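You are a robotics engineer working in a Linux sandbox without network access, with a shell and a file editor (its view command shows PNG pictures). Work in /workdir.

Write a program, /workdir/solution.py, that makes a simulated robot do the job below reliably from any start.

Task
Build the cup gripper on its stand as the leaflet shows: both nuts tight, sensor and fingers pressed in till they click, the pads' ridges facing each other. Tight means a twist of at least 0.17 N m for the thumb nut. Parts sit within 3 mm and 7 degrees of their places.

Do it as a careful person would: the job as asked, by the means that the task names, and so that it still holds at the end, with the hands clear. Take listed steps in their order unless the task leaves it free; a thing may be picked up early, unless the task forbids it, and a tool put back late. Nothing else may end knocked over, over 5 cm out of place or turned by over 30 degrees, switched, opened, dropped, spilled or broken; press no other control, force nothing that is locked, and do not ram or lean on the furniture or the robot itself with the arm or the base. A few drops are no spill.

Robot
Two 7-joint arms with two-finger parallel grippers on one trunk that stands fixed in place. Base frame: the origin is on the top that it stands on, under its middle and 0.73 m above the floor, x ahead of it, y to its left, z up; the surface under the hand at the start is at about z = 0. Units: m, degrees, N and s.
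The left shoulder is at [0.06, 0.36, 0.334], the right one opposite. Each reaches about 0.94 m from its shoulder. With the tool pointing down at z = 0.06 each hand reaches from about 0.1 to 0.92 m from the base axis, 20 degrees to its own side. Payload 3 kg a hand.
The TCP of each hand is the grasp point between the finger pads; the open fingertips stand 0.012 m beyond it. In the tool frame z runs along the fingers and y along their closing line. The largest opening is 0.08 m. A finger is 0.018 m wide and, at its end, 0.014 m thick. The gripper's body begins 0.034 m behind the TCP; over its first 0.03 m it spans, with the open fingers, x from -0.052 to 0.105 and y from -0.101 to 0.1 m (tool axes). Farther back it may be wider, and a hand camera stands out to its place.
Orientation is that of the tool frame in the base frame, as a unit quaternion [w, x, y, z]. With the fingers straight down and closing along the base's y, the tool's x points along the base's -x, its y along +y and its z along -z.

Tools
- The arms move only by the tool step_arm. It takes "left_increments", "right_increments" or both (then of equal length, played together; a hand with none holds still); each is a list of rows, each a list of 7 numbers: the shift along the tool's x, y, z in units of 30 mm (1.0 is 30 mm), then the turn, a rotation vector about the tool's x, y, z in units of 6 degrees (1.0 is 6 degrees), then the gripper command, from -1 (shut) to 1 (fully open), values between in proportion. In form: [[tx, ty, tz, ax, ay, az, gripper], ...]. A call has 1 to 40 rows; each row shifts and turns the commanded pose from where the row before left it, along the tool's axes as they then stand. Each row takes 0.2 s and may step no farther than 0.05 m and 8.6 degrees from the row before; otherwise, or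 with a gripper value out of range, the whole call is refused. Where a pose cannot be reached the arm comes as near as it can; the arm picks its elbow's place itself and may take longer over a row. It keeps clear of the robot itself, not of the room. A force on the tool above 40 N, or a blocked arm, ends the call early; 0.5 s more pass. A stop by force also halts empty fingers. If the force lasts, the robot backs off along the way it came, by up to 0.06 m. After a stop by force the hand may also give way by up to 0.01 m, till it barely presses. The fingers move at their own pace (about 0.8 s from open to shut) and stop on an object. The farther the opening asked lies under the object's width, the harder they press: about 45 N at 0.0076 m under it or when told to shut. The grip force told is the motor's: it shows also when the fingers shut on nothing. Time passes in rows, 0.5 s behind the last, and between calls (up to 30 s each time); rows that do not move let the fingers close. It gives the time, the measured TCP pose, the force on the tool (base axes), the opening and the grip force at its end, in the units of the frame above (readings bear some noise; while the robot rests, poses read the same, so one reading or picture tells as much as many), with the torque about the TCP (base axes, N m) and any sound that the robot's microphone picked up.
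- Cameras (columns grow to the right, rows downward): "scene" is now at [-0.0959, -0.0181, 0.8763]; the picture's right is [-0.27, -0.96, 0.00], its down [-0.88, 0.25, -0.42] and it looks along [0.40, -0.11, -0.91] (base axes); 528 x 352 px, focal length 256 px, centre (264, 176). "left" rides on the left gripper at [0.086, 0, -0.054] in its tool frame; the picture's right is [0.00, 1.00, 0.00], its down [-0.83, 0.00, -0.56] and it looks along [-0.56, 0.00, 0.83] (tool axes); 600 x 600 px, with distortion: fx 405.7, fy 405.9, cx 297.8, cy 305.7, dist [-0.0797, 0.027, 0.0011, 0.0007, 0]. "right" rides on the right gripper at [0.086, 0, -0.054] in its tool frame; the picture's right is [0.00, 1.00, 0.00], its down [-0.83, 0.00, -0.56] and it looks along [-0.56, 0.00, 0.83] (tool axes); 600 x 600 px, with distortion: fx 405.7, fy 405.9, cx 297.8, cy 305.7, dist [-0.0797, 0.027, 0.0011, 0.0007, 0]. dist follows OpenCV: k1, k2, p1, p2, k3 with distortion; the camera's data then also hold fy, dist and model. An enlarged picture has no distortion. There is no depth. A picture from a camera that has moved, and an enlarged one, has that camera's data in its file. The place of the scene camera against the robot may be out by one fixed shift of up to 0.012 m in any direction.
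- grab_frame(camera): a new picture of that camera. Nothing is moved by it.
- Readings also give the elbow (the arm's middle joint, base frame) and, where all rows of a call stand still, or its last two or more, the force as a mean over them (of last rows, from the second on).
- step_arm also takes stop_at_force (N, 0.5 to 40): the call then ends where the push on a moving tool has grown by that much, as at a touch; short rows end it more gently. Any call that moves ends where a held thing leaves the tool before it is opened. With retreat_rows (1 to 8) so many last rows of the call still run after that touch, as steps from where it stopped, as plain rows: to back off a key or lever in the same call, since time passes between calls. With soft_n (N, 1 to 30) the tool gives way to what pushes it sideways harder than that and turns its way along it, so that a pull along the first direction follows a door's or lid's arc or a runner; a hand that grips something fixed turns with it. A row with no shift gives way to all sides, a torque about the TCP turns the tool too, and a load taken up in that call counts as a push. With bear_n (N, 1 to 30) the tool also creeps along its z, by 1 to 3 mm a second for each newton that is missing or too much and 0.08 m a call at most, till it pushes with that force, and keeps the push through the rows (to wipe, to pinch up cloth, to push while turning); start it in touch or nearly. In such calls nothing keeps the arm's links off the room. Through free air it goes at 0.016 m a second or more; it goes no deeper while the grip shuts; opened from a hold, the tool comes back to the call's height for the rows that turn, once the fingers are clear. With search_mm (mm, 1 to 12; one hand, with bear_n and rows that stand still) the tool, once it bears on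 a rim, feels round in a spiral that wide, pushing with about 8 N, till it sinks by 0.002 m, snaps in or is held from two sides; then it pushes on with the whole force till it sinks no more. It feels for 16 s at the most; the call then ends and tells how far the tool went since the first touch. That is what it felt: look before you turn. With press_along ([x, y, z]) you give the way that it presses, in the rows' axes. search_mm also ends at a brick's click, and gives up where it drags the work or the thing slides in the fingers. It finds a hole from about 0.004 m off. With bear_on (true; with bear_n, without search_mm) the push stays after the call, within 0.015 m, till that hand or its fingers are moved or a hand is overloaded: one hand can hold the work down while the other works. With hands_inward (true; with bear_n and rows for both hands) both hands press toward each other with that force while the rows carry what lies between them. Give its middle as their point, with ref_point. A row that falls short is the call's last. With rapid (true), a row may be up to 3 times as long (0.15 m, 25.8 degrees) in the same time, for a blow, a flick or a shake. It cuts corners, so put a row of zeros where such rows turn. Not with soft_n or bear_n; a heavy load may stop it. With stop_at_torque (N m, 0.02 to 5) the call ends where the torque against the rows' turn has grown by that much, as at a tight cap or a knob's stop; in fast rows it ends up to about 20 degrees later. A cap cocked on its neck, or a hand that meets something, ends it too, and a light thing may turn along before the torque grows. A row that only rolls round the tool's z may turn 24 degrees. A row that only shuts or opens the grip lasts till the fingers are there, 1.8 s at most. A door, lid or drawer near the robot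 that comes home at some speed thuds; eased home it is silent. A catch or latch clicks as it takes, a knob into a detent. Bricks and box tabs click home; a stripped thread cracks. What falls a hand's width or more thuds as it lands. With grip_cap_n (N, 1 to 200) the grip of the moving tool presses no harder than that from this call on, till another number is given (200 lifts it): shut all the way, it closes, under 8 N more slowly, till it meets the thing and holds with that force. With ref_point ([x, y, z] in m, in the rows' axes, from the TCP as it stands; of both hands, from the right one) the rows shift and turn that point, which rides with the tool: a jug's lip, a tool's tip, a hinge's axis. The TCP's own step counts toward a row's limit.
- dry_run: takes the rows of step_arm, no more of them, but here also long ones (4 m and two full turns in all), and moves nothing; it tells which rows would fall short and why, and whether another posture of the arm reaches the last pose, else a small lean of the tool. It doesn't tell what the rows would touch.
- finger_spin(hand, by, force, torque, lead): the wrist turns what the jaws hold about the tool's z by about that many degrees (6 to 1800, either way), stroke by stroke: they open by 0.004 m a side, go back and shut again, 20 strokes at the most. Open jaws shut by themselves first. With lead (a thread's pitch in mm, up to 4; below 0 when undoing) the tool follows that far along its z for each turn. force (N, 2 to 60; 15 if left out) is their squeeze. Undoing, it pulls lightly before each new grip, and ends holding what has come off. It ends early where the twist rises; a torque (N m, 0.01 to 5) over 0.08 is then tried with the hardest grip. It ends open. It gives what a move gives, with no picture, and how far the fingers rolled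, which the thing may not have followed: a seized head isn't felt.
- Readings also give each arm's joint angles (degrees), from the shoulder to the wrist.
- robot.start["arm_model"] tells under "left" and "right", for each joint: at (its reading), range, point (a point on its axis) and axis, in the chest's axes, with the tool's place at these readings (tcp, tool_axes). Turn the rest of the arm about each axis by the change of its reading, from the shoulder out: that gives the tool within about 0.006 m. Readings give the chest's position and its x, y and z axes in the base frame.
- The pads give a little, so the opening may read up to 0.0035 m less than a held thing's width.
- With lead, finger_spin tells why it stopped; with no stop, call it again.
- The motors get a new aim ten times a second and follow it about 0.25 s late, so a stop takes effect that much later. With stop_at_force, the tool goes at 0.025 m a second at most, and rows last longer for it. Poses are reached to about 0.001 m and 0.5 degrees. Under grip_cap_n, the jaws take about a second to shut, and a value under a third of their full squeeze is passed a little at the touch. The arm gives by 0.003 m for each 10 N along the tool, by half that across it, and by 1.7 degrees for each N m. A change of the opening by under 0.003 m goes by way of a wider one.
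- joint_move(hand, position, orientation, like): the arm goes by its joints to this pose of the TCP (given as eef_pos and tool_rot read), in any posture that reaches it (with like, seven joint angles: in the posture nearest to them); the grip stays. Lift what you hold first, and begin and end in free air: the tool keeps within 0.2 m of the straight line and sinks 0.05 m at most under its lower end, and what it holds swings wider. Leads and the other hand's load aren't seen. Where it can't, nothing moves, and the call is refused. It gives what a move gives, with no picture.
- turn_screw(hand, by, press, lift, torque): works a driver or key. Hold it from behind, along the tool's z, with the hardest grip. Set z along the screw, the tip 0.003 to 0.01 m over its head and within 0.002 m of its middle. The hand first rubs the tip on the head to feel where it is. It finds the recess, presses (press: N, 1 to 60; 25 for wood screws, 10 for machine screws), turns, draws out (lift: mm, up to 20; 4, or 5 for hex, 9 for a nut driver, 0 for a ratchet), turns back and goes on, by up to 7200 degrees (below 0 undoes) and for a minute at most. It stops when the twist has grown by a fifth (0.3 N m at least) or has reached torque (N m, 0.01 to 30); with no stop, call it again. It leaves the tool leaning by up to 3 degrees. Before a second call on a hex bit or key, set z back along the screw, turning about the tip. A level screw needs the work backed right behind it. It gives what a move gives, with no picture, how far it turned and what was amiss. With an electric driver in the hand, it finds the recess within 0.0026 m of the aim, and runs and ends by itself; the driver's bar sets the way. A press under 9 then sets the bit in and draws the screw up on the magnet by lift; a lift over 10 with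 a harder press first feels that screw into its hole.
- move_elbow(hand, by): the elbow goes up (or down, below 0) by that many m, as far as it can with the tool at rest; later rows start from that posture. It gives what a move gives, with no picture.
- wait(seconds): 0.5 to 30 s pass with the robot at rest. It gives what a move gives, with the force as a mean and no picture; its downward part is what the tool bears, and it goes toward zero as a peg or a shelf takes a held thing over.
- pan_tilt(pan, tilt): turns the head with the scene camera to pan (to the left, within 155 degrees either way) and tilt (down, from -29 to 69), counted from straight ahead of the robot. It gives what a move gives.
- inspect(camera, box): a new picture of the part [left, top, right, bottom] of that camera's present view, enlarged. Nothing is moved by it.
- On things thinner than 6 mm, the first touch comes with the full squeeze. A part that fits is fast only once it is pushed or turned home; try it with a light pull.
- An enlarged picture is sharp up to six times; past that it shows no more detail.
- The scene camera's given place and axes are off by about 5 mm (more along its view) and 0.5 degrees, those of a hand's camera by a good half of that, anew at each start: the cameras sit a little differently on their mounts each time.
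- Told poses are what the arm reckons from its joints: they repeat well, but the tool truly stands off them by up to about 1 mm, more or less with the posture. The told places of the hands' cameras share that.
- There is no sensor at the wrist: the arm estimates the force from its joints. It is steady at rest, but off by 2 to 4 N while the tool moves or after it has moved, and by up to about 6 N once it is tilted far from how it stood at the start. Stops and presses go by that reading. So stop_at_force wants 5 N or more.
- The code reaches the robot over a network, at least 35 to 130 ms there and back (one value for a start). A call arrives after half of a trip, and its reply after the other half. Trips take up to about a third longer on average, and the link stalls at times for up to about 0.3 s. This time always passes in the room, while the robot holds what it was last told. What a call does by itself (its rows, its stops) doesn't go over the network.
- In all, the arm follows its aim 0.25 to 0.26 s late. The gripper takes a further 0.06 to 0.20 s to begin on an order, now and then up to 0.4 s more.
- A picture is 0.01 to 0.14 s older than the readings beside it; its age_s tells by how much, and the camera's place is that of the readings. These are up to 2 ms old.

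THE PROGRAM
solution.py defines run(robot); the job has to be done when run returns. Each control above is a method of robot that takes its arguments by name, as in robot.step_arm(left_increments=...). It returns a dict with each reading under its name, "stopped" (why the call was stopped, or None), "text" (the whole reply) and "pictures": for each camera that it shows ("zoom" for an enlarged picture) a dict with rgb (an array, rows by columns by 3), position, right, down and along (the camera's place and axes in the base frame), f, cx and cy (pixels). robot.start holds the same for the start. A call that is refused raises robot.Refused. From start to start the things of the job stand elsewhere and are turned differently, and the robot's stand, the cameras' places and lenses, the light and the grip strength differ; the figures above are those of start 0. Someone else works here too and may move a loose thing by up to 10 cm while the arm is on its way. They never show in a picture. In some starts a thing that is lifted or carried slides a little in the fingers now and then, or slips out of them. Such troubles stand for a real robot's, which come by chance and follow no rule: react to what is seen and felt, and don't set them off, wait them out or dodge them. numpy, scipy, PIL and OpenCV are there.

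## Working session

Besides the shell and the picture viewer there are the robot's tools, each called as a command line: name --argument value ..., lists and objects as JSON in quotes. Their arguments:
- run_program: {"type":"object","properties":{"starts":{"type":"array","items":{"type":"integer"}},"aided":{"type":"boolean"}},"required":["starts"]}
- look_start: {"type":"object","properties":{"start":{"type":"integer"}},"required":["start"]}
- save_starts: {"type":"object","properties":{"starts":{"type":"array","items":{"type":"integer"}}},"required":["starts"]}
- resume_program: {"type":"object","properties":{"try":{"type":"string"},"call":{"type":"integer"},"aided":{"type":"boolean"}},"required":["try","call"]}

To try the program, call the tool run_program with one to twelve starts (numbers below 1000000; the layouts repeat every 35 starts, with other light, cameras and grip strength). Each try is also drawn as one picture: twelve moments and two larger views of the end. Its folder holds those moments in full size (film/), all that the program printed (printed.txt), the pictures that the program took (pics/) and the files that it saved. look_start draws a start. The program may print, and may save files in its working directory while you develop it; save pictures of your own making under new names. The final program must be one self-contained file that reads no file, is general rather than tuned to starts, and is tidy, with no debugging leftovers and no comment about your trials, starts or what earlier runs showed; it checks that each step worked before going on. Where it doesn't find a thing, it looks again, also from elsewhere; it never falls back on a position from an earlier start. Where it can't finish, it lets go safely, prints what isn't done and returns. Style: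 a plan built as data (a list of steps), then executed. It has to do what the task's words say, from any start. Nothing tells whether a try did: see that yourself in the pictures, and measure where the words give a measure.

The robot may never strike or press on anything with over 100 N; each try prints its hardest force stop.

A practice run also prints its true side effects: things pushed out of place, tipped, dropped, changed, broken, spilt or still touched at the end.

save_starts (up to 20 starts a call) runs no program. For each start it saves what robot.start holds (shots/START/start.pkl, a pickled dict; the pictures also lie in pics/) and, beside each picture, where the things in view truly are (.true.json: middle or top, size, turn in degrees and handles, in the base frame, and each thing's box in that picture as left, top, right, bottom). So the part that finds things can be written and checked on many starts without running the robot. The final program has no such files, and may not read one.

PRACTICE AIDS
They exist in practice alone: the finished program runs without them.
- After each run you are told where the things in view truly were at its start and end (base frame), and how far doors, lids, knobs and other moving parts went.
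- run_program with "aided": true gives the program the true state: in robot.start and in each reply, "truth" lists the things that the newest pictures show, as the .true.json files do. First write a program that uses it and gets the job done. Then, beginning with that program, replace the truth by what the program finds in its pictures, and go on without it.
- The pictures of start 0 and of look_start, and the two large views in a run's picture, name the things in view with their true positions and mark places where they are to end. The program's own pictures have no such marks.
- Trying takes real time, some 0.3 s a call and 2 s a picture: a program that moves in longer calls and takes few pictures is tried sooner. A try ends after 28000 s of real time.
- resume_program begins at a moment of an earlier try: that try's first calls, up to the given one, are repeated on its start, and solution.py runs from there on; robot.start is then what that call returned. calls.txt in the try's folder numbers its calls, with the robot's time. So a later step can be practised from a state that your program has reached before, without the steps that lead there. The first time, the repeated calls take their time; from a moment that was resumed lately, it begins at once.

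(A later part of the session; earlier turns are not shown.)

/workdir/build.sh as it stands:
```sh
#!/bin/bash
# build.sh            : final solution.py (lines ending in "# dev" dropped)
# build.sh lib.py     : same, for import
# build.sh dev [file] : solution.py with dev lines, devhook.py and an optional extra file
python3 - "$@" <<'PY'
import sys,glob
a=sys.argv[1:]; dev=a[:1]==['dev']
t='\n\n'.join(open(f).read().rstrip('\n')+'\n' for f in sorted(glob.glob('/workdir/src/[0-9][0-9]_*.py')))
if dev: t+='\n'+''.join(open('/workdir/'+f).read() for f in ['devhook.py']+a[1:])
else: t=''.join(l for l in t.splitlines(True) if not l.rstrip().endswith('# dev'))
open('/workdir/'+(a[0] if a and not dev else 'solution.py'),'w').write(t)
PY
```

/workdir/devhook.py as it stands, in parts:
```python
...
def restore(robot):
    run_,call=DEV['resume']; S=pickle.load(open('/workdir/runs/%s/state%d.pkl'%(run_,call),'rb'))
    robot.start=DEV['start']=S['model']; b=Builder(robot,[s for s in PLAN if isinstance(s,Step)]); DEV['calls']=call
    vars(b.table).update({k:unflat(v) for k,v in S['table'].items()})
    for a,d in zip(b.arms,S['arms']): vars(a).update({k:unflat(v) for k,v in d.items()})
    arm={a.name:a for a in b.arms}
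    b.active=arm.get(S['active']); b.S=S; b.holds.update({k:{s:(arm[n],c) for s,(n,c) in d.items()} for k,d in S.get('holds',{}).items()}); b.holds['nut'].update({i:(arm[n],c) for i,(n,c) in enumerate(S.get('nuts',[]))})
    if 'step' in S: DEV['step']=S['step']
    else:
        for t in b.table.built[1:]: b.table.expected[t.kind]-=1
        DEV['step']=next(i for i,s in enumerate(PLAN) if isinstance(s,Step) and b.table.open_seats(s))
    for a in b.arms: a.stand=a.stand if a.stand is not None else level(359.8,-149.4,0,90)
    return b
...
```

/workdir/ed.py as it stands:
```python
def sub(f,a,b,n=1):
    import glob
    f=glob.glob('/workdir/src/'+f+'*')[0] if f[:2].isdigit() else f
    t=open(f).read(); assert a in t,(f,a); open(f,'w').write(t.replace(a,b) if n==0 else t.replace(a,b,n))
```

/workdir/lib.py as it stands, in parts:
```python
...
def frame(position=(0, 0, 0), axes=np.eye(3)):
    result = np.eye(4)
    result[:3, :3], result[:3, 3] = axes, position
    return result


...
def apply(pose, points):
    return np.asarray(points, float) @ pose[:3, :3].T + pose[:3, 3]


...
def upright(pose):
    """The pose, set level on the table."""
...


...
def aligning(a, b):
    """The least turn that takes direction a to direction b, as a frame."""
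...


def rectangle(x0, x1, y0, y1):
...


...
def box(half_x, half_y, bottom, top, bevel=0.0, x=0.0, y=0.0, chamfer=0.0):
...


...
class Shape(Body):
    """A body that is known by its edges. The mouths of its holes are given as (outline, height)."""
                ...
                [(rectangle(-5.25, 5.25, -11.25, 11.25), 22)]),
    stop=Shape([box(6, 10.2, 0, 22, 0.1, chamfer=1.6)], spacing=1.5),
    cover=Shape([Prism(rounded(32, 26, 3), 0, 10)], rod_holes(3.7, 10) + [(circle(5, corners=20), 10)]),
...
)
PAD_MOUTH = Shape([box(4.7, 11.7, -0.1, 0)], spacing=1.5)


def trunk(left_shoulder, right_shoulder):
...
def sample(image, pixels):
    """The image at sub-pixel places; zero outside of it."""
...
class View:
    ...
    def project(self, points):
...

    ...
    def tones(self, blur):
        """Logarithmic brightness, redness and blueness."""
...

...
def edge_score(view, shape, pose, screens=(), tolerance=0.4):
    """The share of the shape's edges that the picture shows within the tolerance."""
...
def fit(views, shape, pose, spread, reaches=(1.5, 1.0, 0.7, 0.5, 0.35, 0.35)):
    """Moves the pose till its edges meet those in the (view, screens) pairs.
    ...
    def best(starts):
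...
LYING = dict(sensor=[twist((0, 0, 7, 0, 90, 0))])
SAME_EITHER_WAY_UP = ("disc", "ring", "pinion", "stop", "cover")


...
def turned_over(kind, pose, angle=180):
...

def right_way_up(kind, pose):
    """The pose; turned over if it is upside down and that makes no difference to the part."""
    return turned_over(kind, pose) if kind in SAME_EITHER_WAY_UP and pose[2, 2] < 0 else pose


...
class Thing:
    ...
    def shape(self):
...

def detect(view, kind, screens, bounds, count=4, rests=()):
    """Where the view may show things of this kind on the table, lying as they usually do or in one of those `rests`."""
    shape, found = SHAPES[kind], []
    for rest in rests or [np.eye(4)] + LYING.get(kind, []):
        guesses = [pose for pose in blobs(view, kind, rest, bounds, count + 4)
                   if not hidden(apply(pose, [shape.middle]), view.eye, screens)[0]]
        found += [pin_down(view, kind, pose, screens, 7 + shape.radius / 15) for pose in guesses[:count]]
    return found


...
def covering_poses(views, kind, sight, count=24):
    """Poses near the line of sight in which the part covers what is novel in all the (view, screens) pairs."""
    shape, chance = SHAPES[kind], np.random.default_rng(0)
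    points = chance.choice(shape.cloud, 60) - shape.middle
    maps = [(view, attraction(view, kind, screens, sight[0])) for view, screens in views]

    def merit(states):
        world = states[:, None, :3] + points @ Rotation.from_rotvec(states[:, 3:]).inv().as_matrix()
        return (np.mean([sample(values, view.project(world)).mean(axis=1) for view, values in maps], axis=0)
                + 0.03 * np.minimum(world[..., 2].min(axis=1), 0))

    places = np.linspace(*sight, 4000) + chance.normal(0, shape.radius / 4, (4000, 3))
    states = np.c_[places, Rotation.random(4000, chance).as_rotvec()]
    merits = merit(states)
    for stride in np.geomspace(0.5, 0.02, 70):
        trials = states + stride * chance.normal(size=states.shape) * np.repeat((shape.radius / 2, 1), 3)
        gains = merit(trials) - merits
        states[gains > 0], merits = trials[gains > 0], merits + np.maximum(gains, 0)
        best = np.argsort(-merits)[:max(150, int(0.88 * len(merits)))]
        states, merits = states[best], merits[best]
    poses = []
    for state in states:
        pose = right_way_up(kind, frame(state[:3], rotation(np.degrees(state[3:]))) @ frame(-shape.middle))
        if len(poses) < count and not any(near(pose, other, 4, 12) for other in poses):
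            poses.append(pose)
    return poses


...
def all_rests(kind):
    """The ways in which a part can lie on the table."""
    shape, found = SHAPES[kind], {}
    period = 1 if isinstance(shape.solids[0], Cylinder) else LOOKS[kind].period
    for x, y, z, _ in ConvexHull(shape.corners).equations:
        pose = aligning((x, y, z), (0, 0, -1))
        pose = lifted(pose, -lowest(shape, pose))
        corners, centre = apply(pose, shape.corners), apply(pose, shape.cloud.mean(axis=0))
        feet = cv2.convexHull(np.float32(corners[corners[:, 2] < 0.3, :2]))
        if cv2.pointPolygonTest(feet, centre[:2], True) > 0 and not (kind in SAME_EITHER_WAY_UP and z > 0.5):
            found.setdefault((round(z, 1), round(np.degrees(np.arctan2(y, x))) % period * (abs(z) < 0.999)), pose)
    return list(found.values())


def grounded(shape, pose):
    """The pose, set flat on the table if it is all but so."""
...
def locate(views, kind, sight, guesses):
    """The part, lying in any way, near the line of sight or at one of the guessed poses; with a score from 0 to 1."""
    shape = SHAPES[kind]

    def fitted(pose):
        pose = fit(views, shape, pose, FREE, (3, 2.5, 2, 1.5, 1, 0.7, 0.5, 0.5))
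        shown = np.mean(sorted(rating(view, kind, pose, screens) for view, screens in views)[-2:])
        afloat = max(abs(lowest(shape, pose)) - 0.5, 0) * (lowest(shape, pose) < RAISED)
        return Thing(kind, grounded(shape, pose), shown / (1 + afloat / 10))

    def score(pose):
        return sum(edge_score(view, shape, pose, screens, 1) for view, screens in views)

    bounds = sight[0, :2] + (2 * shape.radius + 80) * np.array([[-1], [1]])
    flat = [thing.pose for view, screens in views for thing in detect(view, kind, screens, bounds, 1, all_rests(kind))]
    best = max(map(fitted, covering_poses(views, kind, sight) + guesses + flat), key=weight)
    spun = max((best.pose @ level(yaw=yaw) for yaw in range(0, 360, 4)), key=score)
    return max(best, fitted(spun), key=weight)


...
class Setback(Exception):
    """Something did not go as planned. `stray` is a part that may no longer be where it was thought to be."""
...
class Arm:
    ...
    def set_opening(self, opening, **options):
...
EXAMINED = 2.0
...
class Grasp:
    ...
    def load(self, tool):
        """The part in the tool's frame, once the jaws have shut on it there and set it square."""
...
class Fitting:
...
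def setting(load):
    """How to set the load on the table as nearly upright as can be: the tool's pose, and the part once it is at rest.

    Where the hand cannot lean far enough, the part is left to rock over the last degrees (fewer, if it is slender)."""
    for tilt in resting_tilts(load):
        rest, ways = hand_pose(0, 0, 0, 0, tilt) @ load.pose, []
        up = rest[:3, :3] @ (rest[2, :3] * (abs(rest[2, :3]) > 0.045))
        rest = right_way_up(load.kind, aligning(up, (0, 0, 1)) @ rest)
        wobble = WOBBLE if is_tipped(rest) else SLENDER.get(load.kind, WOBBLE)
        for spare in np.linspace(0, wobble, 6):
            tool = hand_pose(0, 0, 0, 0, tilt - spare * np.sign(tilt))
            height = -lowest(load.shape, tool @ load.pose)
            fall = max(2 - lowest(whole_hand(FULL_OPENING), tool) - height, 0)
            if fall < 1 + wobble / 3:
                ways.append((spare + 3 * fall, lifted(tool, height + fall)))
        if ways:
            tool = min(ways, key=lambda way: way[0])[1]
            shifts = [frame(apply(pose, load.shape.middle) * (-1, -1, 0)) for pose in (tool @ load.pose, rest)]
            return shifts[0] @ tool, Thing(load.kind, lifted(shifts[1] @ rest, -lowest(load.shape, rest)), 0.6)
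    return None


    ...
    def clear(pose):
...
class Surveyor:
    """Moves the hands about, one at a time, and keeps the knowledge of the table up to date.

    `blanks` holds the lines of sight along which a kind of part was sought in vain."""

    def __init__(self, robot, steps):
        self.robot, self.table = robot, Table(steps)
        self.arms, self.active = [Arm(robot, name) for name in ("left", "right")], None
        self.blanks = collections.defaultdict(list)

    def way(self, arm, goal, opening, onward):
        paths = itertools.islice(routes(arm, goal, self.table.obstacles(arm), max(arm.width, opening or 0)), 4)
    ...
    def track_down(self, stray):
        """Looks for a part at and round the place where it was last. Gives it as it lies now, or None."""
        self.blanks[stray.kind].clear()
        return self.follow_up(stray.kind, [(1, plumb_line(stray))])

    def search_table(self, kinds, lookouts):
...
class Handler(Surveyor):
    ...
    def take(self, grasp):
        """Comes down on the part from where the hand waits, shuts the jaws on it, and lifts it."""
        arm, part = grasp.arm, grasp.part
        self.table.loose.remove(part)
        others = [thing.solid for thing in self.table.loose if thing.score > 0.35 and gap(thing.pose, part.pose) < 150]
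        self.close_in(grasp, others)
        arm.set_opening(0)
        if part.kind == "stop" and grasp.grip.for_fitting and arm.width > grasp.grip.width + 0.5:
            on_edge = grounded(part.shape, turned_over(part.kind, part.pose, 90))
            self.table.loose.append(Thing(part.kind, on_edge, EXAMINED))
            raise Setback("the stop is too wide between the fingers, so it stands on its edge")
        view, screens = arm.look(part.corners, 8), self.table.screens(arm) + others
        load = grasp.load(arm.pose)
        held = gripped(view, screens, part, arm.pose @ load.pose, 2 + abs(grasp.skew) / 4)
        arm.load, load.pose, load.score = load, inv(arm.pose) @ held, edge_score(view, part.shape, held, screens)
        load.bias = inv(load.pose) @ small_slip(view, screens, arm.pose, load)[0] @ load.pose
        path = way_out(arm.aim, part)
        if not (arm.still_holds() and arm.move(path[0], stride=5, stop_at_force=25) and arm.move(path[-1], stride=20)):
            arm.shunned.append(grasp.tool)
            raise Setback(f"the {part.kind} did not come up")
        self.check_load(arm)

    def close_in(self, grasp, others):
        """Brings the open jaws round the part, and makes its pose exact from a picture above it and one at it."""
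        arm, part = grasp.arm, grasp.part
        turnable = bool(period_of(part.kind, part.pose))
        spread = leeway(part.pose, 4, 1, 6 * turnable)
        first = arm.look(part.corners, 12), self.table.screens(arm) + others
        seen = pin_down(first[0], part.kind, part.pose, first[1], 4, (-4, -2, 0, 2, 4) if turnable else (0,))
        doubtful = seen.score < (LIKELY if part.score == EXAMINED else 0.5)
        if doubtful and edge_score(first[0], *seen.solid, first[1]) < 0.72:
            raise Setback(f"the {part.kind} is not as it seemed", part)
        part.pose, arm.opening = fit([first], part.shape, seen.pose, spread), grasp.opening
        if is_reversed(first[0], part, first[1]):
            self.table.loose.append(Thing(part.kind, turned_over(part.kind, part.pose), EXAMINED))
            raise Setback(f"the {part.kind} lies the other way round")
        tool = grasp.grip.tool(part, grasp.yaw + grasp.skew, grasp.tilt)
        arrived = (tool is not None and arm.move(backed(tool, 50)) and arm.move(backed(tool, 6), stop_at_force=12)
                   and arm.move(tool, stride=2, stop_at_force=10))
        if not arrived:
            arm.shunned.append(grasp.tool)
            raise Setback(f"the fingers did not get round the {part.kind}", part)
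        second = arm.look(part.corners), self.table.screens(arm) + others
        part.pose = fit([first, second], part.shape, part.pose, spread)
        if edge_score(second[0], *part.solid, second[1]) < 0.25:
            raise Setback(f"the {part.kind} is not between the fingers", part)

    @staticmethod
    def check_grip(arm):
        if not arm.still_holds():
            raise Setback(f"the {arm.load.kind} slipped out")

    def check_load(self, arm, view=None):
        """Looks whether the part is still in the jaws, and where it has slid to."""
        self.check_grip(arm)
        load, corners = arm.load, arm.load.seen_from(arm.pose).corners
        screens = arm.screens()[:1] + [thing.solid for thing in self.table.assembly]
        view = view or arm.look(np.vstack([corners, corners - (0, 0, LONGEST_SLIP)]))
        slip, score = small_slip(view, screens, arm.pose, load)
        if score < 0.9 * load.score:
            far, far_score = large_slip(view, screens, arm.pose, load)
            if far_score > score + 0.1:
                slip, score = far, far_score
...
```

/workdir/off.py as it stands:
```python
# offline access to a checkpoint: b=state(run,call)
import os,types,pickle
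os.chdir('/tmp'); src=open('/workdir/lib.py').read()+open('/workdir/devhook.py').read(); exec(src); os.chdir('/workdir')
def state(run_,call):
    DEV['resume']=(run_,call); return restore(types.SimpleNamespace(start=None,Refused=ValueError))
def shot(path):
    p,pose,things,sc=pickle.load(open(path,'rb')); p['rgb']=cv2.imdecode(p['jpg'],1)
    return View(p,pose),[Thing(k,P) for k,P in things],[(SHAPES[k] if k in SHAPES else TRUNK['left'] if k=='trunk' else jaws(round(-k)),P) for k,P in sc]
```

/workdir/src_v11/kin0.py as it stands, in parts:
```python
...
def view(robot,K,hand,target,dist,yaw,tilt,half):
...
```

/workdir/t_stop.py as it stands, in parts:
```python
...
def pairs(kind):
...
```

```bash
cd /workdir && export OMP_NUM_THREADS=1 && cat > /tmp/e.py <<'EOF'
import sys; sys.path.insert(0,'/workdir')
from ed import sub
sub('20','''    stop=Shape([box(6, 10.2, 0, 22, 0.1, chamfer=1.6)], spacing=1.5),''','''    stop=Shape([box(6, 10.2, 0, 22, 0.1, chamfer=1.6)], [(rectangle(-5, 5, -9.2, 9.2), 0)], 1.5),''')
sub('20','''PAD_MOUTH = Shape([box(4.7, 11.7, -0.1, 0)], spacing=1.5)
''','''PAD_MOUTH = Shape([box(4.7, 11.7, -0.1, 0)], spacing=1.5)
STOP_FOOT = Shape([box(5, 9.2, -0.05, 0)], spacing=1)
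''')
sub('35','''SAME_EITHER_WAY_UP = ("disc", "ring", "pinion", "stop", "cover")
''','''SAME_EITHER_WAY_UP = ("disc", "ring", "pinion")
LOOK_ALIKES = dict(dict.fromkeys(SAME_EITHER_WAY_UP, (0, 180)), cover=(0, 180), stop=(0, 90, 180, 270))
''')
sub('35','''def right_way_up(kind, pose):
    """The pose; turned over if it is upside down and that makes no difference to the part."""
    return turned_over(kind, pose) if kind in SAME_EITHER_WAY_UP and pose[2, 2] < 0 else pose
''','''def most_upright(kind, pose):
    """Of the poses in which the part looks the same from afar, the most nearly upright."""
    poses = [turned_over(kind, pose, angle) for angle in LOOK_ALIKES.get(kind, (0,))]
    return max(poses, key=lambda each: round(each[2, 2], 1))
''')
sub('35','''def detect(view, kind, screens, bounds, count=4, rests=()):''','''def foot_score(views, stop, angle):
    """How well the rim of a stop's chamfered foot shows, if the stop is in truth turned over by that angle."""
    pose = fit(views, stop.shape, turned_over(stop.kind, stop.pose, angle), (2, 2, 2, 0.5, 0.5, 0.5),
               (2, 1.5, 1, 0.7, 0.5, 0.35, 0.25))
    return np.mean([edge_score(view, STOP_FOOT, pose, screens, 0.25) for view, screens in views])


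def dent(view, cover):
    """How far the rim of the cover's middle hole is dented at its nearer end. It is so on the top face alone."""
    nearer = 180 * (apply(inv(cover.pose), view.eye)[0] < 0)
    angles = np.radians(nearer + np.add.outer((-21, 0, 21), (-3, 0, 3)))[..., None]
    radii = np.arange(3.8, 6.2, 0.04)
    rays = np.stack(np.broadcast_arrays(radii * np.cos(angles), radii * np.sin(angles), cover.shape.high[2]), axis=-1)
    light = np.exp(sample(view.tones(1.0), view.project(apply(cover.pose, rays)))[..., 0])
    hole, face = light[..., :8].mean(), light[..., -8:].mean(axis=2, keepdims=True)
    rims = 0.04 * np.clip(4 * (face - light) / np.maximum(face - hole, 1) - 2, 0, 1).sum(axis=2).mean(axis=1)
    return rims @ (0.5, -1, 0.5)


def is_upside_down(views, part):
    """Whether close views show that a stop or a cover that seemed upright is not."""
    if part.kind == "cover":
        return np.mean([dent(view, part) for view, _ in views]) < 0.09
    return part.kind == "stop" and foot_score(views, part, 180) > 0.76


def detect(view, kind, screens, bounds, count=4, rests=()):''')
sub('37','pose = right_way_up(kind, frame(','pose = most_upright(kind, frame(')
sub('37','not (kind in SAME_EITHER_WAY_UP and z > 0.5)','not (kind in LOOK_ALIKES and z > 0.5)')
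sub('37','''    return max(best, fitted(spun), key=weight)''','''    best = max(best, fitted(spun), key=weight)
    return Thing(kind, grounded(shape, most_upright(kind, best.pose)), best.score)''')
sub('60','''        rest = right_way_up(load.kind, aligning(up, (0, 0, 1)) @ rest)
''','''        rest = aligning(up, (0, 0, 1)) @ rest
        rest = most_upright(load.kind, rest) if load.kind in SAME_EITHER_WAY_UP else rest
''')
sub('70','''    `blanks` holds the lines of sight along which a kind of part was sought in vain."""''','''    `blanks` holds the lines of sight along which a kind of part was sought in vain, and `strays` the kinds of which
    one may have fallen over."""''')
sub('70','''        self.blanks = collections.defaultdict(list)
''','''        self.blanks, self.strays = collections.defaultdict(list), set()
''')
sub('70','''        self.blanks[stray.kind].clear()
''','''        self.blanks[stray.kind].clear()
        self.strays.add(stray.kind)
''')
sub('72','''        self.close_in(grasp, others)
        arm.set_opening(0)
        if part.kind == "stop" and grasp.grip.for_fitting and arm.width > grasp.grip.width + 0.5:
            on_edge = grounded(part.shape, turned_over(part.kind, part.pose, 90))
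            self.table.loose.append(Thing(part.kind, on_edge, EXAMINED))
            raise Setback("the stop is too wide between the fingers, so it stands on its edge")
''','''        views = self.close_in(grasp, others)
        arm.set_opening(0)
        if grasp.grip.for_fitting:
            self.check_way_up(grasp, views)
''')
sub('72','''        """Brings the open jaws round the part, and makes its pose exact from a picture above it and one at it."""''','''        """Brings the open jaws round the part. Its pose is made exact from two close views, which are given."""''')
sub('72','''            raise Setback(f"the {part.kind} is not between the fingers", part)

''','''            raise Setback(f"the {part.kind} is not between the fingers", part)
        return [first, second]

    def check_way_up(self, grasp, views):
        """Makes sure that the part in the jaws stands as it seemed from afar. A stop on its edge is too wide."""
        arm, part, angle = grasp.arm, grasp.part, 0
        if part.kind == "stop" and arm.width > grasp.grip.width + 0.5:
            angle = max((90, 270), key=lambda angle: foot_score(views, part, angle))
        elif part.kind in self.strays and is_upside_down(views, part):
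            angle = 180
        if angle:
            pose = turned_over(part.kind, arm.pose @ grasp.load(arm.pose).pose, angle)
            self.table.loose.append(Thing(part.kind, grounded(part.shape, pose), EXAMINED))
            self.strays.add(part.kind)
            raise Setback(f"the {part.kind} is not the right way up")

''')
EOF
python /tmp/e.py && ./build.sh lib.py && cat devhook.py | head -90 && cat > t_up.py <<'EOF'
from t_stop import *
for f,g in pairs('cover'):
    (v1,t1,s1),(v2,t2,s2)=shot(f),shot(g); th=t2[0]
    e=apply(inv(th.pose),v2.eye)
    print(f[5:-15],np.round(e),np.round([dent(v1,th),dent(v2,th)],2),is_upside_down([(v1,s1),(v2,s2)],th),flush=True)
EOF
python t_up.py
```

```text
# ---- dev hooks
import pickle,os,sys,time,traceback
np.set_printoptions(precision=2,suppress=True,linewidth=220)
DEV=dict(n=0,calls=0,fast=False,resume=None,t=0,after=None,keep=False,step=0,seen=set())
LOG=open('log.txt','w'); TRUTH=open('truth.txt','w')
def trace(*a): print('%4d'%DEV['t'],*a,file=LOG,flush=True)
def listing(T): return ' '.join('%s(%d,%d,%d|%.2f)'%(t.kind,*t.pose[:2,3],yaw_of(t.pose),t.score) for t in T)
def describe(P,n=0):
    if P[2,2]<0: return '[%d %d %d yaw %d tilt %d]'%(*P[:3,3],np.degrees(np.arctan2(-P[0,1],P[1,1])),np.degrees(np.arcsin(P[2,0])))
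    return str(np.round([*P[:3,3],yaw_of(P)],n))
def sound(arm): return [l for l in arm.text.split('\n') if 'sound' in l.lower() or 'hear' in l.lower()]
def show(tag,view,things,screens=()):
    im=(255*(view.rgb[:,:,::-1]/255.)**.7).astype('u1').copy()
    for k,t in enumerate(things):
        px=view.outline(t.shape,t.pose,list(screens)+[o.solid for o in things if o is not t and len(things)<20 and tag=='aside'])[1]
        for u,v in px: cv2.circle(im,(int(round(u*16)),int(round(v*16))),12,(255,0,255),-1,cv2.LINE_AA,4)
        if tag=='round' and len(px): cv2.putText(im,'%s %.2f'%(t.kind,t.score),tuple(int(c) for c in px.mean(0)),0,.45,(0,255,255),1,cv2.LINE_AA)
    DEV['n']+=1; name='o%03d_%s_%s'%(DEV['n'],tag,things[0].kind if tag not in('round','aside') else '')
    cv2.imwrite(name+'.jpg',im); trace('   #',name)
    if tag!='round' or DEV['keep']: pickle.dump((dict(jpg=cv2.imencode('.png' if DEV['keep'] else '.jpg',view.rgb,[1,95])[1],f=view.f,cx=view.centre[0]+.5,cy=view.centre[1]+.5),view.pose,[(t.kind,t.pose) for t in things],[(next((k for k in SHAPES if SHAPES[k] is b),None) or ('trunk' if b in TRUNK.values() else float(2*b.solids[0].outline[:,1].max())),p) for b,p in screens]),open(name+'.pkl','wb'))
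class Counted:
    def __init__(s,robot): s.r=robot; s.start=robot.start; s.Refused=robot.Refused
    def __getattr__(s,name):
        def f(**k):
            DEV['calls']+=1; r=getattr(s.r,name)(**k); DEV['t']=r.get('time',DEV['t'])
            for t in r.get('truth') or []:
                key=(t['name'],*np.round(np.array(t['centre'])/.004),round(t['tilt']/10))
                if key not in DEV['seen']: DEV['seen'].add(key); print('%4d'%DEV['t'],t['name'],np.round(np.array(t['centre'])*1000,1),t['yaw'],t['tilt'],file=TRUTH,flush=True)
            extra={k:v for k,v in r.items() if not k.startswith(('left','right','chest','head','every row','stopped')) and 'times;' not in k and 'stops so far' not in k and k not in('stopped','text','time','pictures','truth')}
            if extra: trace('   EXTRA',name,extra)
            elif name!='dry_run' and any(w in r.get('text','') for w in ('click','thud','crack')): trace('   TEXT',r['text'][:150],r['text'][-150:])
            return r
        return f
def flat(x):
    if isinstance(x,Thing): return ('T',type(x).__name__,{k:flat(v) for k,v in vars(x).items()})
    if isinstance(x,Grip): return ('G',vars(x))
    return [flat(y) for y in x] if isinstance(x,list) else x
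def unflat(x):
    if isinstance(x,tuple) and x[0]=='T': return globals()[x[1]](**{k:unflat(v) for k,v in x[2].items()})
    if isinstance(x,tuple) and x[0]=='G': return Grip(**{k:v for k,v in x[1].items() if k!='x'})
    return [unflat(y) for y in x] if isinstance(x,list) else x
def checkpoint(b,tag,loc=None):
    for a in b.arms: a.call('wait',seconds=.5) if a is b.active and tag=='lowered' else None
    trace('== checkpoint',tag,'call',DEV['calls'])
    pickle.dump(dict(table={k:flat(v) for k,v in vars(b.table).items() if k!='steps'},arms=[{k:flat(v) for k,v in vars(a).items() if k not in('robot','chain','reply')} for a in b.arms],
      active=b.active and b.active.name,step=DEV['step'],holds={k:{s:(a.name,c) for s,(a,c) in d.items()} for k,d in b.holds.items()},model=DEV['start'],seat=loc and loc.get('seat'),fseat=loc and loc['fitting'].seat),open('state%d.pkl'%DEV['calls'],'wb'))
    if DEV.get('until')==tag or DEV.get('until')==(tag,loc and loc['step'].kind): raise SystemExit
def fail_fast(e):
    trace('SETBACK',e)
    if isinstance(e,Exception) and not isinstance(e,Setback): trace('CRASH',traceback.format_exc())
    DEV['setbacks']=DEV.get('setbacks',0)+1
    if DEV['fast'] or DEV['setbacks']>DEV.get('most',9): raise SystemExit
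def restore(robot):
    run_,call=DEV['resume']; S=pickle.load(open('/workdir/runs/%s/state%d.pkl'%(run_,call),'rb'))
    robot.start=DEV['start']=S['model']; b=Builder(robot,[s for s in PLAN if isinstance(s,Step)]); DEV['calls']=call
    vars(b.table).update({k:unflat(v) for k,v in S['table'].items()})
    for a,d in zip(b.arms,S['arms']): vars(a).update({k:unflat(v) for k,v in d.items()})
    arm={a.name:a for a in b.arms}
    b.active=arm.get(S['active']); b.S=S; b.holds.update({k:{s:(arm[n],c) for s,(n,c) in d.items()} for k,d in S.get('holds',{}).items()}); b.holds['nut'].update({i:(arm[n],c) for i,(n,c) in enumerate(S.get('nuts',[]))})
    if 'step' in S: DEV['step']=S['step']
    else:
        for t in b.table.built[1:]: b.table.expected[t.kind]-=1
        DEV['step']=next(i for i,s in enumerate(PLAN) if isinstance(s,Step) and b.table.open_seats(s))
    for a in b.arms: a.stand=a.stand if a.stand is not None else level(359.8,-149.4,0,90)
    return b
def resumed(robot):
    if not DEV['resume']: return None
    b=restore(robot)
    if DEV['after']: DEV['after'](b)
    return b
real_run=run
def run(robot):
    robot=Counted(robot)
    if robot.start['time']<1: DEV['resume']=None
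    if DEV['resume']: robot.start=pickle.load(open('/workdir/runs/%s/state%d.pkl'%DEV['resume'],'rb'))['model']
    DEV['start']={k:v for k,v in robot.start.items() if k!='truth'}
    try: real_run(robot)
    except SystemExit: pass
    except Exception: trace('CRASH',traceback.format_exc()); print('crash',traceback.format_exc()[-600:])
    finally: trace('end',DEV['calls'])
033_start201/o354_ [ 26.  14. 101.] [0.14 0.16] False
033_start201/o362_ [102.  -0.  33.] [0.35 0.35] False
033_start204/o169_ [-87.  -3.  68.] [0.26 0.35] False
033_start213/o036_ [-54.   3. 100.] [0.19 0.17] False
033_start213/o266_ [89. -2. 76.] [0.21 0.32] False
033_start218/o134_ [95. -0. 51.] [0.3  0.35] False
034_start354/o126_ [98.  1. 53.] [0.19 0.39] False
034_start357/o142_ [-87.   1.  71.] [0.29 0.35] False
034_start360/o177_ [-89.  -1.  73.] [0.3  0.33] False
034_start365/o177_ [-87.  -1.  69.] [0.26 0.32] False
034_start366/o127_ [-91.  -3.  76.] [0.24 0.33] False
034_start370/o148_ [88. -0. 67.] [0.19 0.37] False
034_start377/o153_ [  1. -73.  85.] [0.15 0.08] False
034_start377/o161_ [-86.  -1.  67.] [0.24 0.34] False
034_start378/o135_ [-92.  -1.  72.] [0.23 0.31] False
034_start378/o143_ [-87.  -2.  67.] [0.24 0.33] False
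035_start396/o143_ [-6. 83. 64.] [0.08 0.05] True
035_start396/o151_ [83.  5. 64.] [0.23 0.35] False
035_start398/o126_ [91.  2. 71.] [0.3  0.39] False
035_start404/o159_ [  3. -94.  51.] [0.16 0.01] True
035_start404/o167_ [-84.  -3.  68.] [0.25 0.34] False
035_start406/o192_ [89.  1. 73.] [0.23 0.32] False
035_start409/o166_ [71. -1. 89.] [0.17 0.24] False
035_start410/o139_ [-87.   5.  66.] [0.24 0.34] False
035_start415/o137_ [-3. 87. 71.] [0.06 0.08] True
035_start415/o144_ [  2. -98.  53.] [0.09 0.01] True
035_start415/o152_ [87.  3. 72.] [0.26 0.35] False
036_start451/o143_ [83.  1. 62.] [0.28 0.37] False
036_start452/o162_ [-74.   2.  82.] [0.16 0.19] False
036_start454/o161_ [-87.   1.  70.] [0.24 0.32] False
036_start455/o134_ [-84.  -0.  65.] [0.22 0.26] False
036_start457/o150_ [91. -2. 75.] [0.23 0.34] False
036_start461/o146_ [-83.  -2.  63.] [0.27 0.3 ] False
036_start461/o154_ [-1. 83. 64.] [0.01 0.23] False
036_start461/o160_ [-83.  -1.  64.] [-0.01  0.02] True
036_start462/o142_ [-87.   1.  71.] [0.29 0.32] False
036_start467/o155_ [87.  0. 67.] [0.23 0.33] False
036_start469/o150_ [-1. 90. 70.] [0.09 0.06] True
036_start469/o158_ [-90.  -0.  71.] [0.24 0.33] False
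036_start473/o144_ [-88.   2.  68.] [0.24 0.35] False
036_start475/o134_ [-84.   3.  64.] [0.24 0.31] False
036_start482/o198_ [ -0. -74.  88.] [0.18 0.13] False
036_start482/o208_ [-87.  -1.  69.] [0.25 0.33] False
```

```bash
cd /workdir && cat t_mc.py
```

```text
# offline Monte Carlo of dropped parts: python3 t_mc.py first last
from t_plan import *
KINDS=[s.kind for s in PLAN if isinstance(s,Step) for _ in s.seats]
def case(seed):
    R=np.random.default_rng(seed); n=int(R.integers(35)); idx=seed%len(KINDS); kind=KINDS[idx]
    b=setup(n); T=b.table
    for k in KINDS[:idx]:
        st=T.steps[k]; b.verify(None,st,T.open_seats(st)[0])
        if T.of_kind(k): T.loose.remove(T.of_kind(k)[0])
    if not T.of_kind(kind): return None
    p=T.of_kind(kind)[0]; T.loose.remove(p); T.loose=[t for t in T.loose if t.kind!=kind]
    st=T.steps[kind]
    while len(T.open_seats(st))>1: b.verify(None,st,T.open_seats(st)[-1])
    T.expected[kind]=1
    mode=['origin','way','stand'][R.choice(3,p=(.4,.3,.3))]; rests=all_rests(kind); sh=SHAPES[kind]
    for _ in range(300):
        c={'origin':p.middle[:2]+R.normal(0,25,2),'way':p.middle[:2]+(T.stand[:2,3]-p.middle[:2])*R.uniform(0,.8)+R.normal(0,40,2),'stand':T.stand[:2,3]+R.normal(0,75,2)}[mode]
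        r=rests[R.integers(len(rests))]; r=level(yaw=R.uniform(0,360))@r; r=frame(np.r_[c-apply(r,sh.middle)[:2],0])@r
        loc=apply(inv(T.stand),[*c,0]); plate=abs(loc[0])<66 and abs(loc[1])<51
        t=Thing(kind,lifted(r,8.05*plate),EXAMINED)
        if all(o.shape.distance(apply(inv(o.pose),t.cloud)).min()>-.01 and sh.distance(apply(inv(t.pose),o.cloud)).min()>-.01 for o in T.loose+T.assembly+[T.leaflet]) and TRUNK['left'].distance(t.cloud).min()>0: break
    else: return None
    if os.environ.get('TOUCH'):
        def free(t): return all(o.shape.distance(apply(inv(o.pose),t.cloud)).min()>-.01 and sh.distance(apply(inv(t.pose),o.cloud)).min()>-.01 for o in T.loose+T.assembly+[T.leaflet] if norm(o.middle-t.middle)<o.shape.radius+sh.radius+2) and TRUNK['left'].distance(t.cloud).min()>0
        targets=[o for o in T.loose if o.kind not in ('finger','notebook')]*2+[T.leaflet]*3+T.assembly[:1]*3
        for _ in range(50):
            o=targets[R.integers(len(targets))]; a=R.uniform(0,2*np.pi) if o is not T.leaflet else np.pi; d=np.array([np.cos(a),np.sin(a)])
            goal=o.middle[:2]+(R.normal(0,4,2) if o.shape.radius<60 else (0,R.uniform(-150,150)) if o is T.leaflet else R.normal(0,25,2))
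            c=goal+d*(min(o.shape.radius,110)+sh.radius+3); r=frame(np.r_[c-apply(r,sh.middle)[:2],0])@r; t=Thing(kind,r,EXAMINED)
            if not free(t) or c[0]<120 or abs(c[1])>620: continue
            for _ in range(250):
                u=Thing(kind,frame(np.r_[-d*.7,0])@t.pose,EXAMINED)
                if not free(u): break
                t=u
            mode='touch '+o.kind; plate=False; c=t.middle[:2]; loc=apply(inv(T.stand),[*c,0]); break
        else: return None
    T.loose.append(t); b.active=min(b.arms,key=lambda a:norm(a.chain.base-c))
    return b,st,t,'%d L%d %s %s%s at(%d,%d) rel(%d,%d) up%s'%(seed,n,kind,mode,'+plate'*int(plate),*c,*loc[:2],np.round(t.pose[2,:3],1))
import signal
def late(*a): raise TimeoutError
signal.signal(signal.SIGALRM,late)
if __name__=='__main__':
  seeds=range(int(sys.argv[1]),int(sys.argv[2]),int(sys.argv[3])) if sys.argv[1]!='-' else map(int,sys.argv[2:])
  for seed in seeds:
    c=case(seed)
    if not c: continue
    signal.alarm(70); b,st,t,name=c; out.clear(); t0=time.time()
    try: b.add_parts(st); res='ok  '
    except Setback as e: res='FAIL'; out.append(str(e))
    except TimeoutError: res='SLOW'
    print(res,name,'%ds'%(time.time()-t0),' | '.join(out),flush=True)
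```

```bash
cd /workdir && export OMP_NUM_THREADS=1 && sed -i "s|r=rests\[R.integers(len(rests))\]; r=level|r=rests[R.integers(len(rests))]; r=turned_over(kind,rests[np.argmax([q[2,2] for q in rests])]) if os.environ.get('FLIP') else r; r=level|" t_mc.py && (FLIP=1 timeout 400 python t_mc.py 9 250 17 > /tmp/a.txt & FLIP=1 timeout 400 python t_mc.py 7 250 17 > /tmp/b.txt; wait); cut -c1-330 /tmp/a.txt /tmp/b.txt
```

```text
ok   9 L14 cover origin at(460,176) rel(126,-102) up[ 0.  0. -1.] 1s PUT cover(460,176)l t0 s0->(470,240) z0.0 | PUT cover(469,244)r t22 s0->(500,210) z1.0
ok   26 L30 cover origin at(648,394) rel(343,-287) up[ 0.  0. -1.] 2s PUT cover(648,394)l t0 s0->(440,240) z0.0 | PUT cover(439,244)r t22 s0->(290,270) z1.0
ok   43 L17 cover origin at(497,-75) rel(77,-135) up[ 0.  0. -1.] 6s PUT cover(497,-75)r t0 s-15->(440,60) z-0.0 | PUT cover(437,64)r t22 s0->(440,60) z1.0
ok   60 L6 cover origin at(432,162) rel(116,-67) up[ 0.  0. -1.] 2s PUT cover(432,162)l t12 s0->(440,240) z-0.0 | PUT cover(437,244)r t22 s0->(500,210) z1.0
ok   77 L2 cover way at(440,260) rel(299,-78) up[ 0.  0. -1.] 1s PUT cover(440,260)l t0 s0->(440,240) z0.0 | PUT cover(435,238)l t22 s0->(440,240) z1.0
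ok   94 L1 cover stand at(354,-23) rel(-126,8) up[ 0.  0. -1.] 3s cover(354,-23)l t45 s0 | PUT cover(354,-23)l t45 s0->(200,-29) z0.0 | PUT cover(201,-34)r t22 s0->(290,-90) z1.0
ok   111 L16 cover origin at(503,235) rel(286,-195) up[ 0.  0. -1.] 1s PUT cover(503,235)l t0 s0->(440,240) z0.0 | PUT cover(439,244)r t22 s0->(440,210) z1.0
ok   128 L24 cover way at(376,563) rel(413,-16) up[ 0.  0. -1.] 3s PUT cover(376,563)l t12 s0->(320,360) z-0.0 | PUT cover(322,364)r t22 s0->(200,0) z1.0
ok   145 L18 cover origin at(450,46) rel(-7,-137) up[ 0.  0. -1.] 2s PUT cover(450,46)l t0 s0->(440,210) z0.0 | PUT cover(439,214)r t22 s0->(290,270) z1.0
ok   162 L18 cover origin at(442,38) rel(-15,-128) up[ 0.  0. -1.] 2s PUT cover(442,38)l t12 s0->(440,210) z-0.0 | PUT cover(439,214)r t22 s0->(470,180) z1.0
ok   179 L34 cover stand at(458,176) rel(131,-99) up[ 0.  0. -1.] 1s PUT cover(458,176)l t0 s0->(470,240) z0.0 | cover(469,244)l t45 s0 | PUT cover(469,244)l t45 s0->(470,240) z1.0
ok   196 L8 cover way at(387,155) rel(109,-25) up[ 0.  0. -1.] 2s PUT cover(387,155)l t12 s0->(440,240) z-0.0 | PUT cover(438,244)r t22 s0->(410,270) z1.0
ok   213 L6 cover stand at(498,57) rel(12,-133) up[ 0.  0. -1.] 2s PUT cover(498,57)l t12 s0->(470,240) z-1.0 | PUT cover(470,240)l t0 s0->(470,240) z-0.0 | PUT cover(471,244)r t22 s0->(470,240) z1.0
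ok   230 L20 cover way at(367,83) rel(133,-5) up[ 0.  0. -1.] 1s cover(367,83)l t36 s0 | PUT cover(367,83)l t36 s0->(410,150) z0.0 | PUT cover(413,153)r t22 s0->(380,150) z1.0
ok   247 L10 cover stand at(243,50) rel(101,115) up[ 0.  0. -1.] 1s PUT cover(243,50)r t12 s0->(260,150) z-0.0 | PUT cover(264,152)r t22 s0->(290,150) z1.0
ok   7 L33 stop stand at(458,112) rel(-37,-100) up[ 0.  0. -1.] 2s PUT stop(458,112)l t22 s0->(260,-120) z0.0 | PUT stop(263,-130)l t12 s0->(260,-120) z1.0
ok   24 L13 stop way at(372,140) rel(191,-10) up[ 0.  0. -1.] 2s PUT stop(372,140)r t22 s0->(380,150) z-0.0 | PUT stop(376,160)r t12 s0->(320,150) z1.0
ok   41 L23 stop stand at(269,50) rel(-101,88) up[ 0.  0. -1.] 2s stop(269,50)l t45 s0 | PUT stop(269,50)l t45 s0->(290,-60) z-0.0 | PUT stop(300,-63)l t12 s0->(260,-30) z1.0
ok   58 L17 stop stand at(336,11) rel(164,25) up[ 0.  0. -1.] 1s PUT stop(336,11)l t22 s0->(350,60) z-0.0 | PUT stop(340,55)l t12 s0->(380,60) z1.0
ok   75 L23 stop origin at(489,190) rel(37,-131) up[ 0.  0. -1.] 4s PUT stop(489,190)l t12 s0->(470,330) z-1.0 | PUT stop(470,330)l t22 s0->(350,360) z0.0 | PUT stop(354,369)r t22 s0->(350,-60) z1.0
ok   92 L15 stop origin at(439,160) rel(8,-83) up[ 0.  0. -1.] 4s PUT stop(439,160)l t22 s0->(470,330) z-0.0 | PUT stop(467,340)r t12 s0->(320,-120) z1.0
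ok   109 L19 stop stand at(313,-43) rel(-93,48) up[ 0.  0. -1.] 10s PUT stop(313,-43)l t12 s15->(200,-90) z-0.0 | PUT stop(204,-99)l t22 s0->(200,-90) z1.0
ok   126 L10 stop stand at(438,-88) rel(-37,-79) up[ 0.  0. -1.] 2s stop(438,-88)r t45 s0 | PUT stop(438,-88)r t45 s0->(470,119) z-0.0 | PUT stop(472,130)r t22 s0->(470,120) z1.0
ok   143 L32 stop stand at(478,-130) rel(-79,-120) up[ 0.  0. -1.] 4s PUT stop(478,-130)r t0 s0->(470,-240) z-1.0 | PUT stop(470,-240)r t22 s0->(470,-240) z-0.0 | PUT stop(467,-250)l t22 s0->(470,180) z1.0
ok   160 L2 stop way at(160,147) rel(190,202) up[ 0.  0. -1.] 1s stop(160,147)l t45 s0 | PUT stop(160,147)l t45 s0->(290,150) z0.0 | PUT stop(297,157)r t12 s0->(290,180) z1.0
ok   177 L24 stop origin at(406,36) rel(-113,-46) up[ 0.  0. -1.] 3s PUT stop(406,36)l t22 s0->(230,-120) z0.0 | PUT stop(233,-130)l t22 s0->(230,-120) z1.0
ok   194 L32 stop stand at(389,37) rel(88,-30) up[ 0.  0. -1.] 21s PUT cover(384,97)l t0 s0->(410,240) z1.0 | stop(389,37)l t56 s0 | PUT stop(389,37)l t56 s0->(320,150) z0.0 | PUT stop(330,150)r t22 s0->(290,150) z1.0
ok   211 L5 stop origin at(482,535) rel(384,-124) up[ 0.  0. -1.] 3s PUT stop(482,535)l t22 s0->(470,330) z-0.0 | PUT stop(466,340)r t12 s0->(560,-150) z1.0
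ok   228 L23 stop way at(465,151) rel(-1,-108) up[ 0.  0. -1.] 4s PUT stop(465,151)l t12 s0->(350,-60) z-1.0 | PUT stop(350,-60)l t22 s0->(320,-60) z-0.0 | stop(328,-66)r t36 s0 | PUT stop(328,-66)r t36 s0->(290,-60) z1.0
ok   245 L34 stop way at(252,5) rel(-41,105) up[ 0.  0. -1.] 5s PUT stop(252,5)l t0 s0->(320,-210) z-1.0 | PUT stop(320,-210)l t22 s0->(410,240) z-0.0 | PUT stop(418,246)r t22 s0->(290,240) z1.0
```

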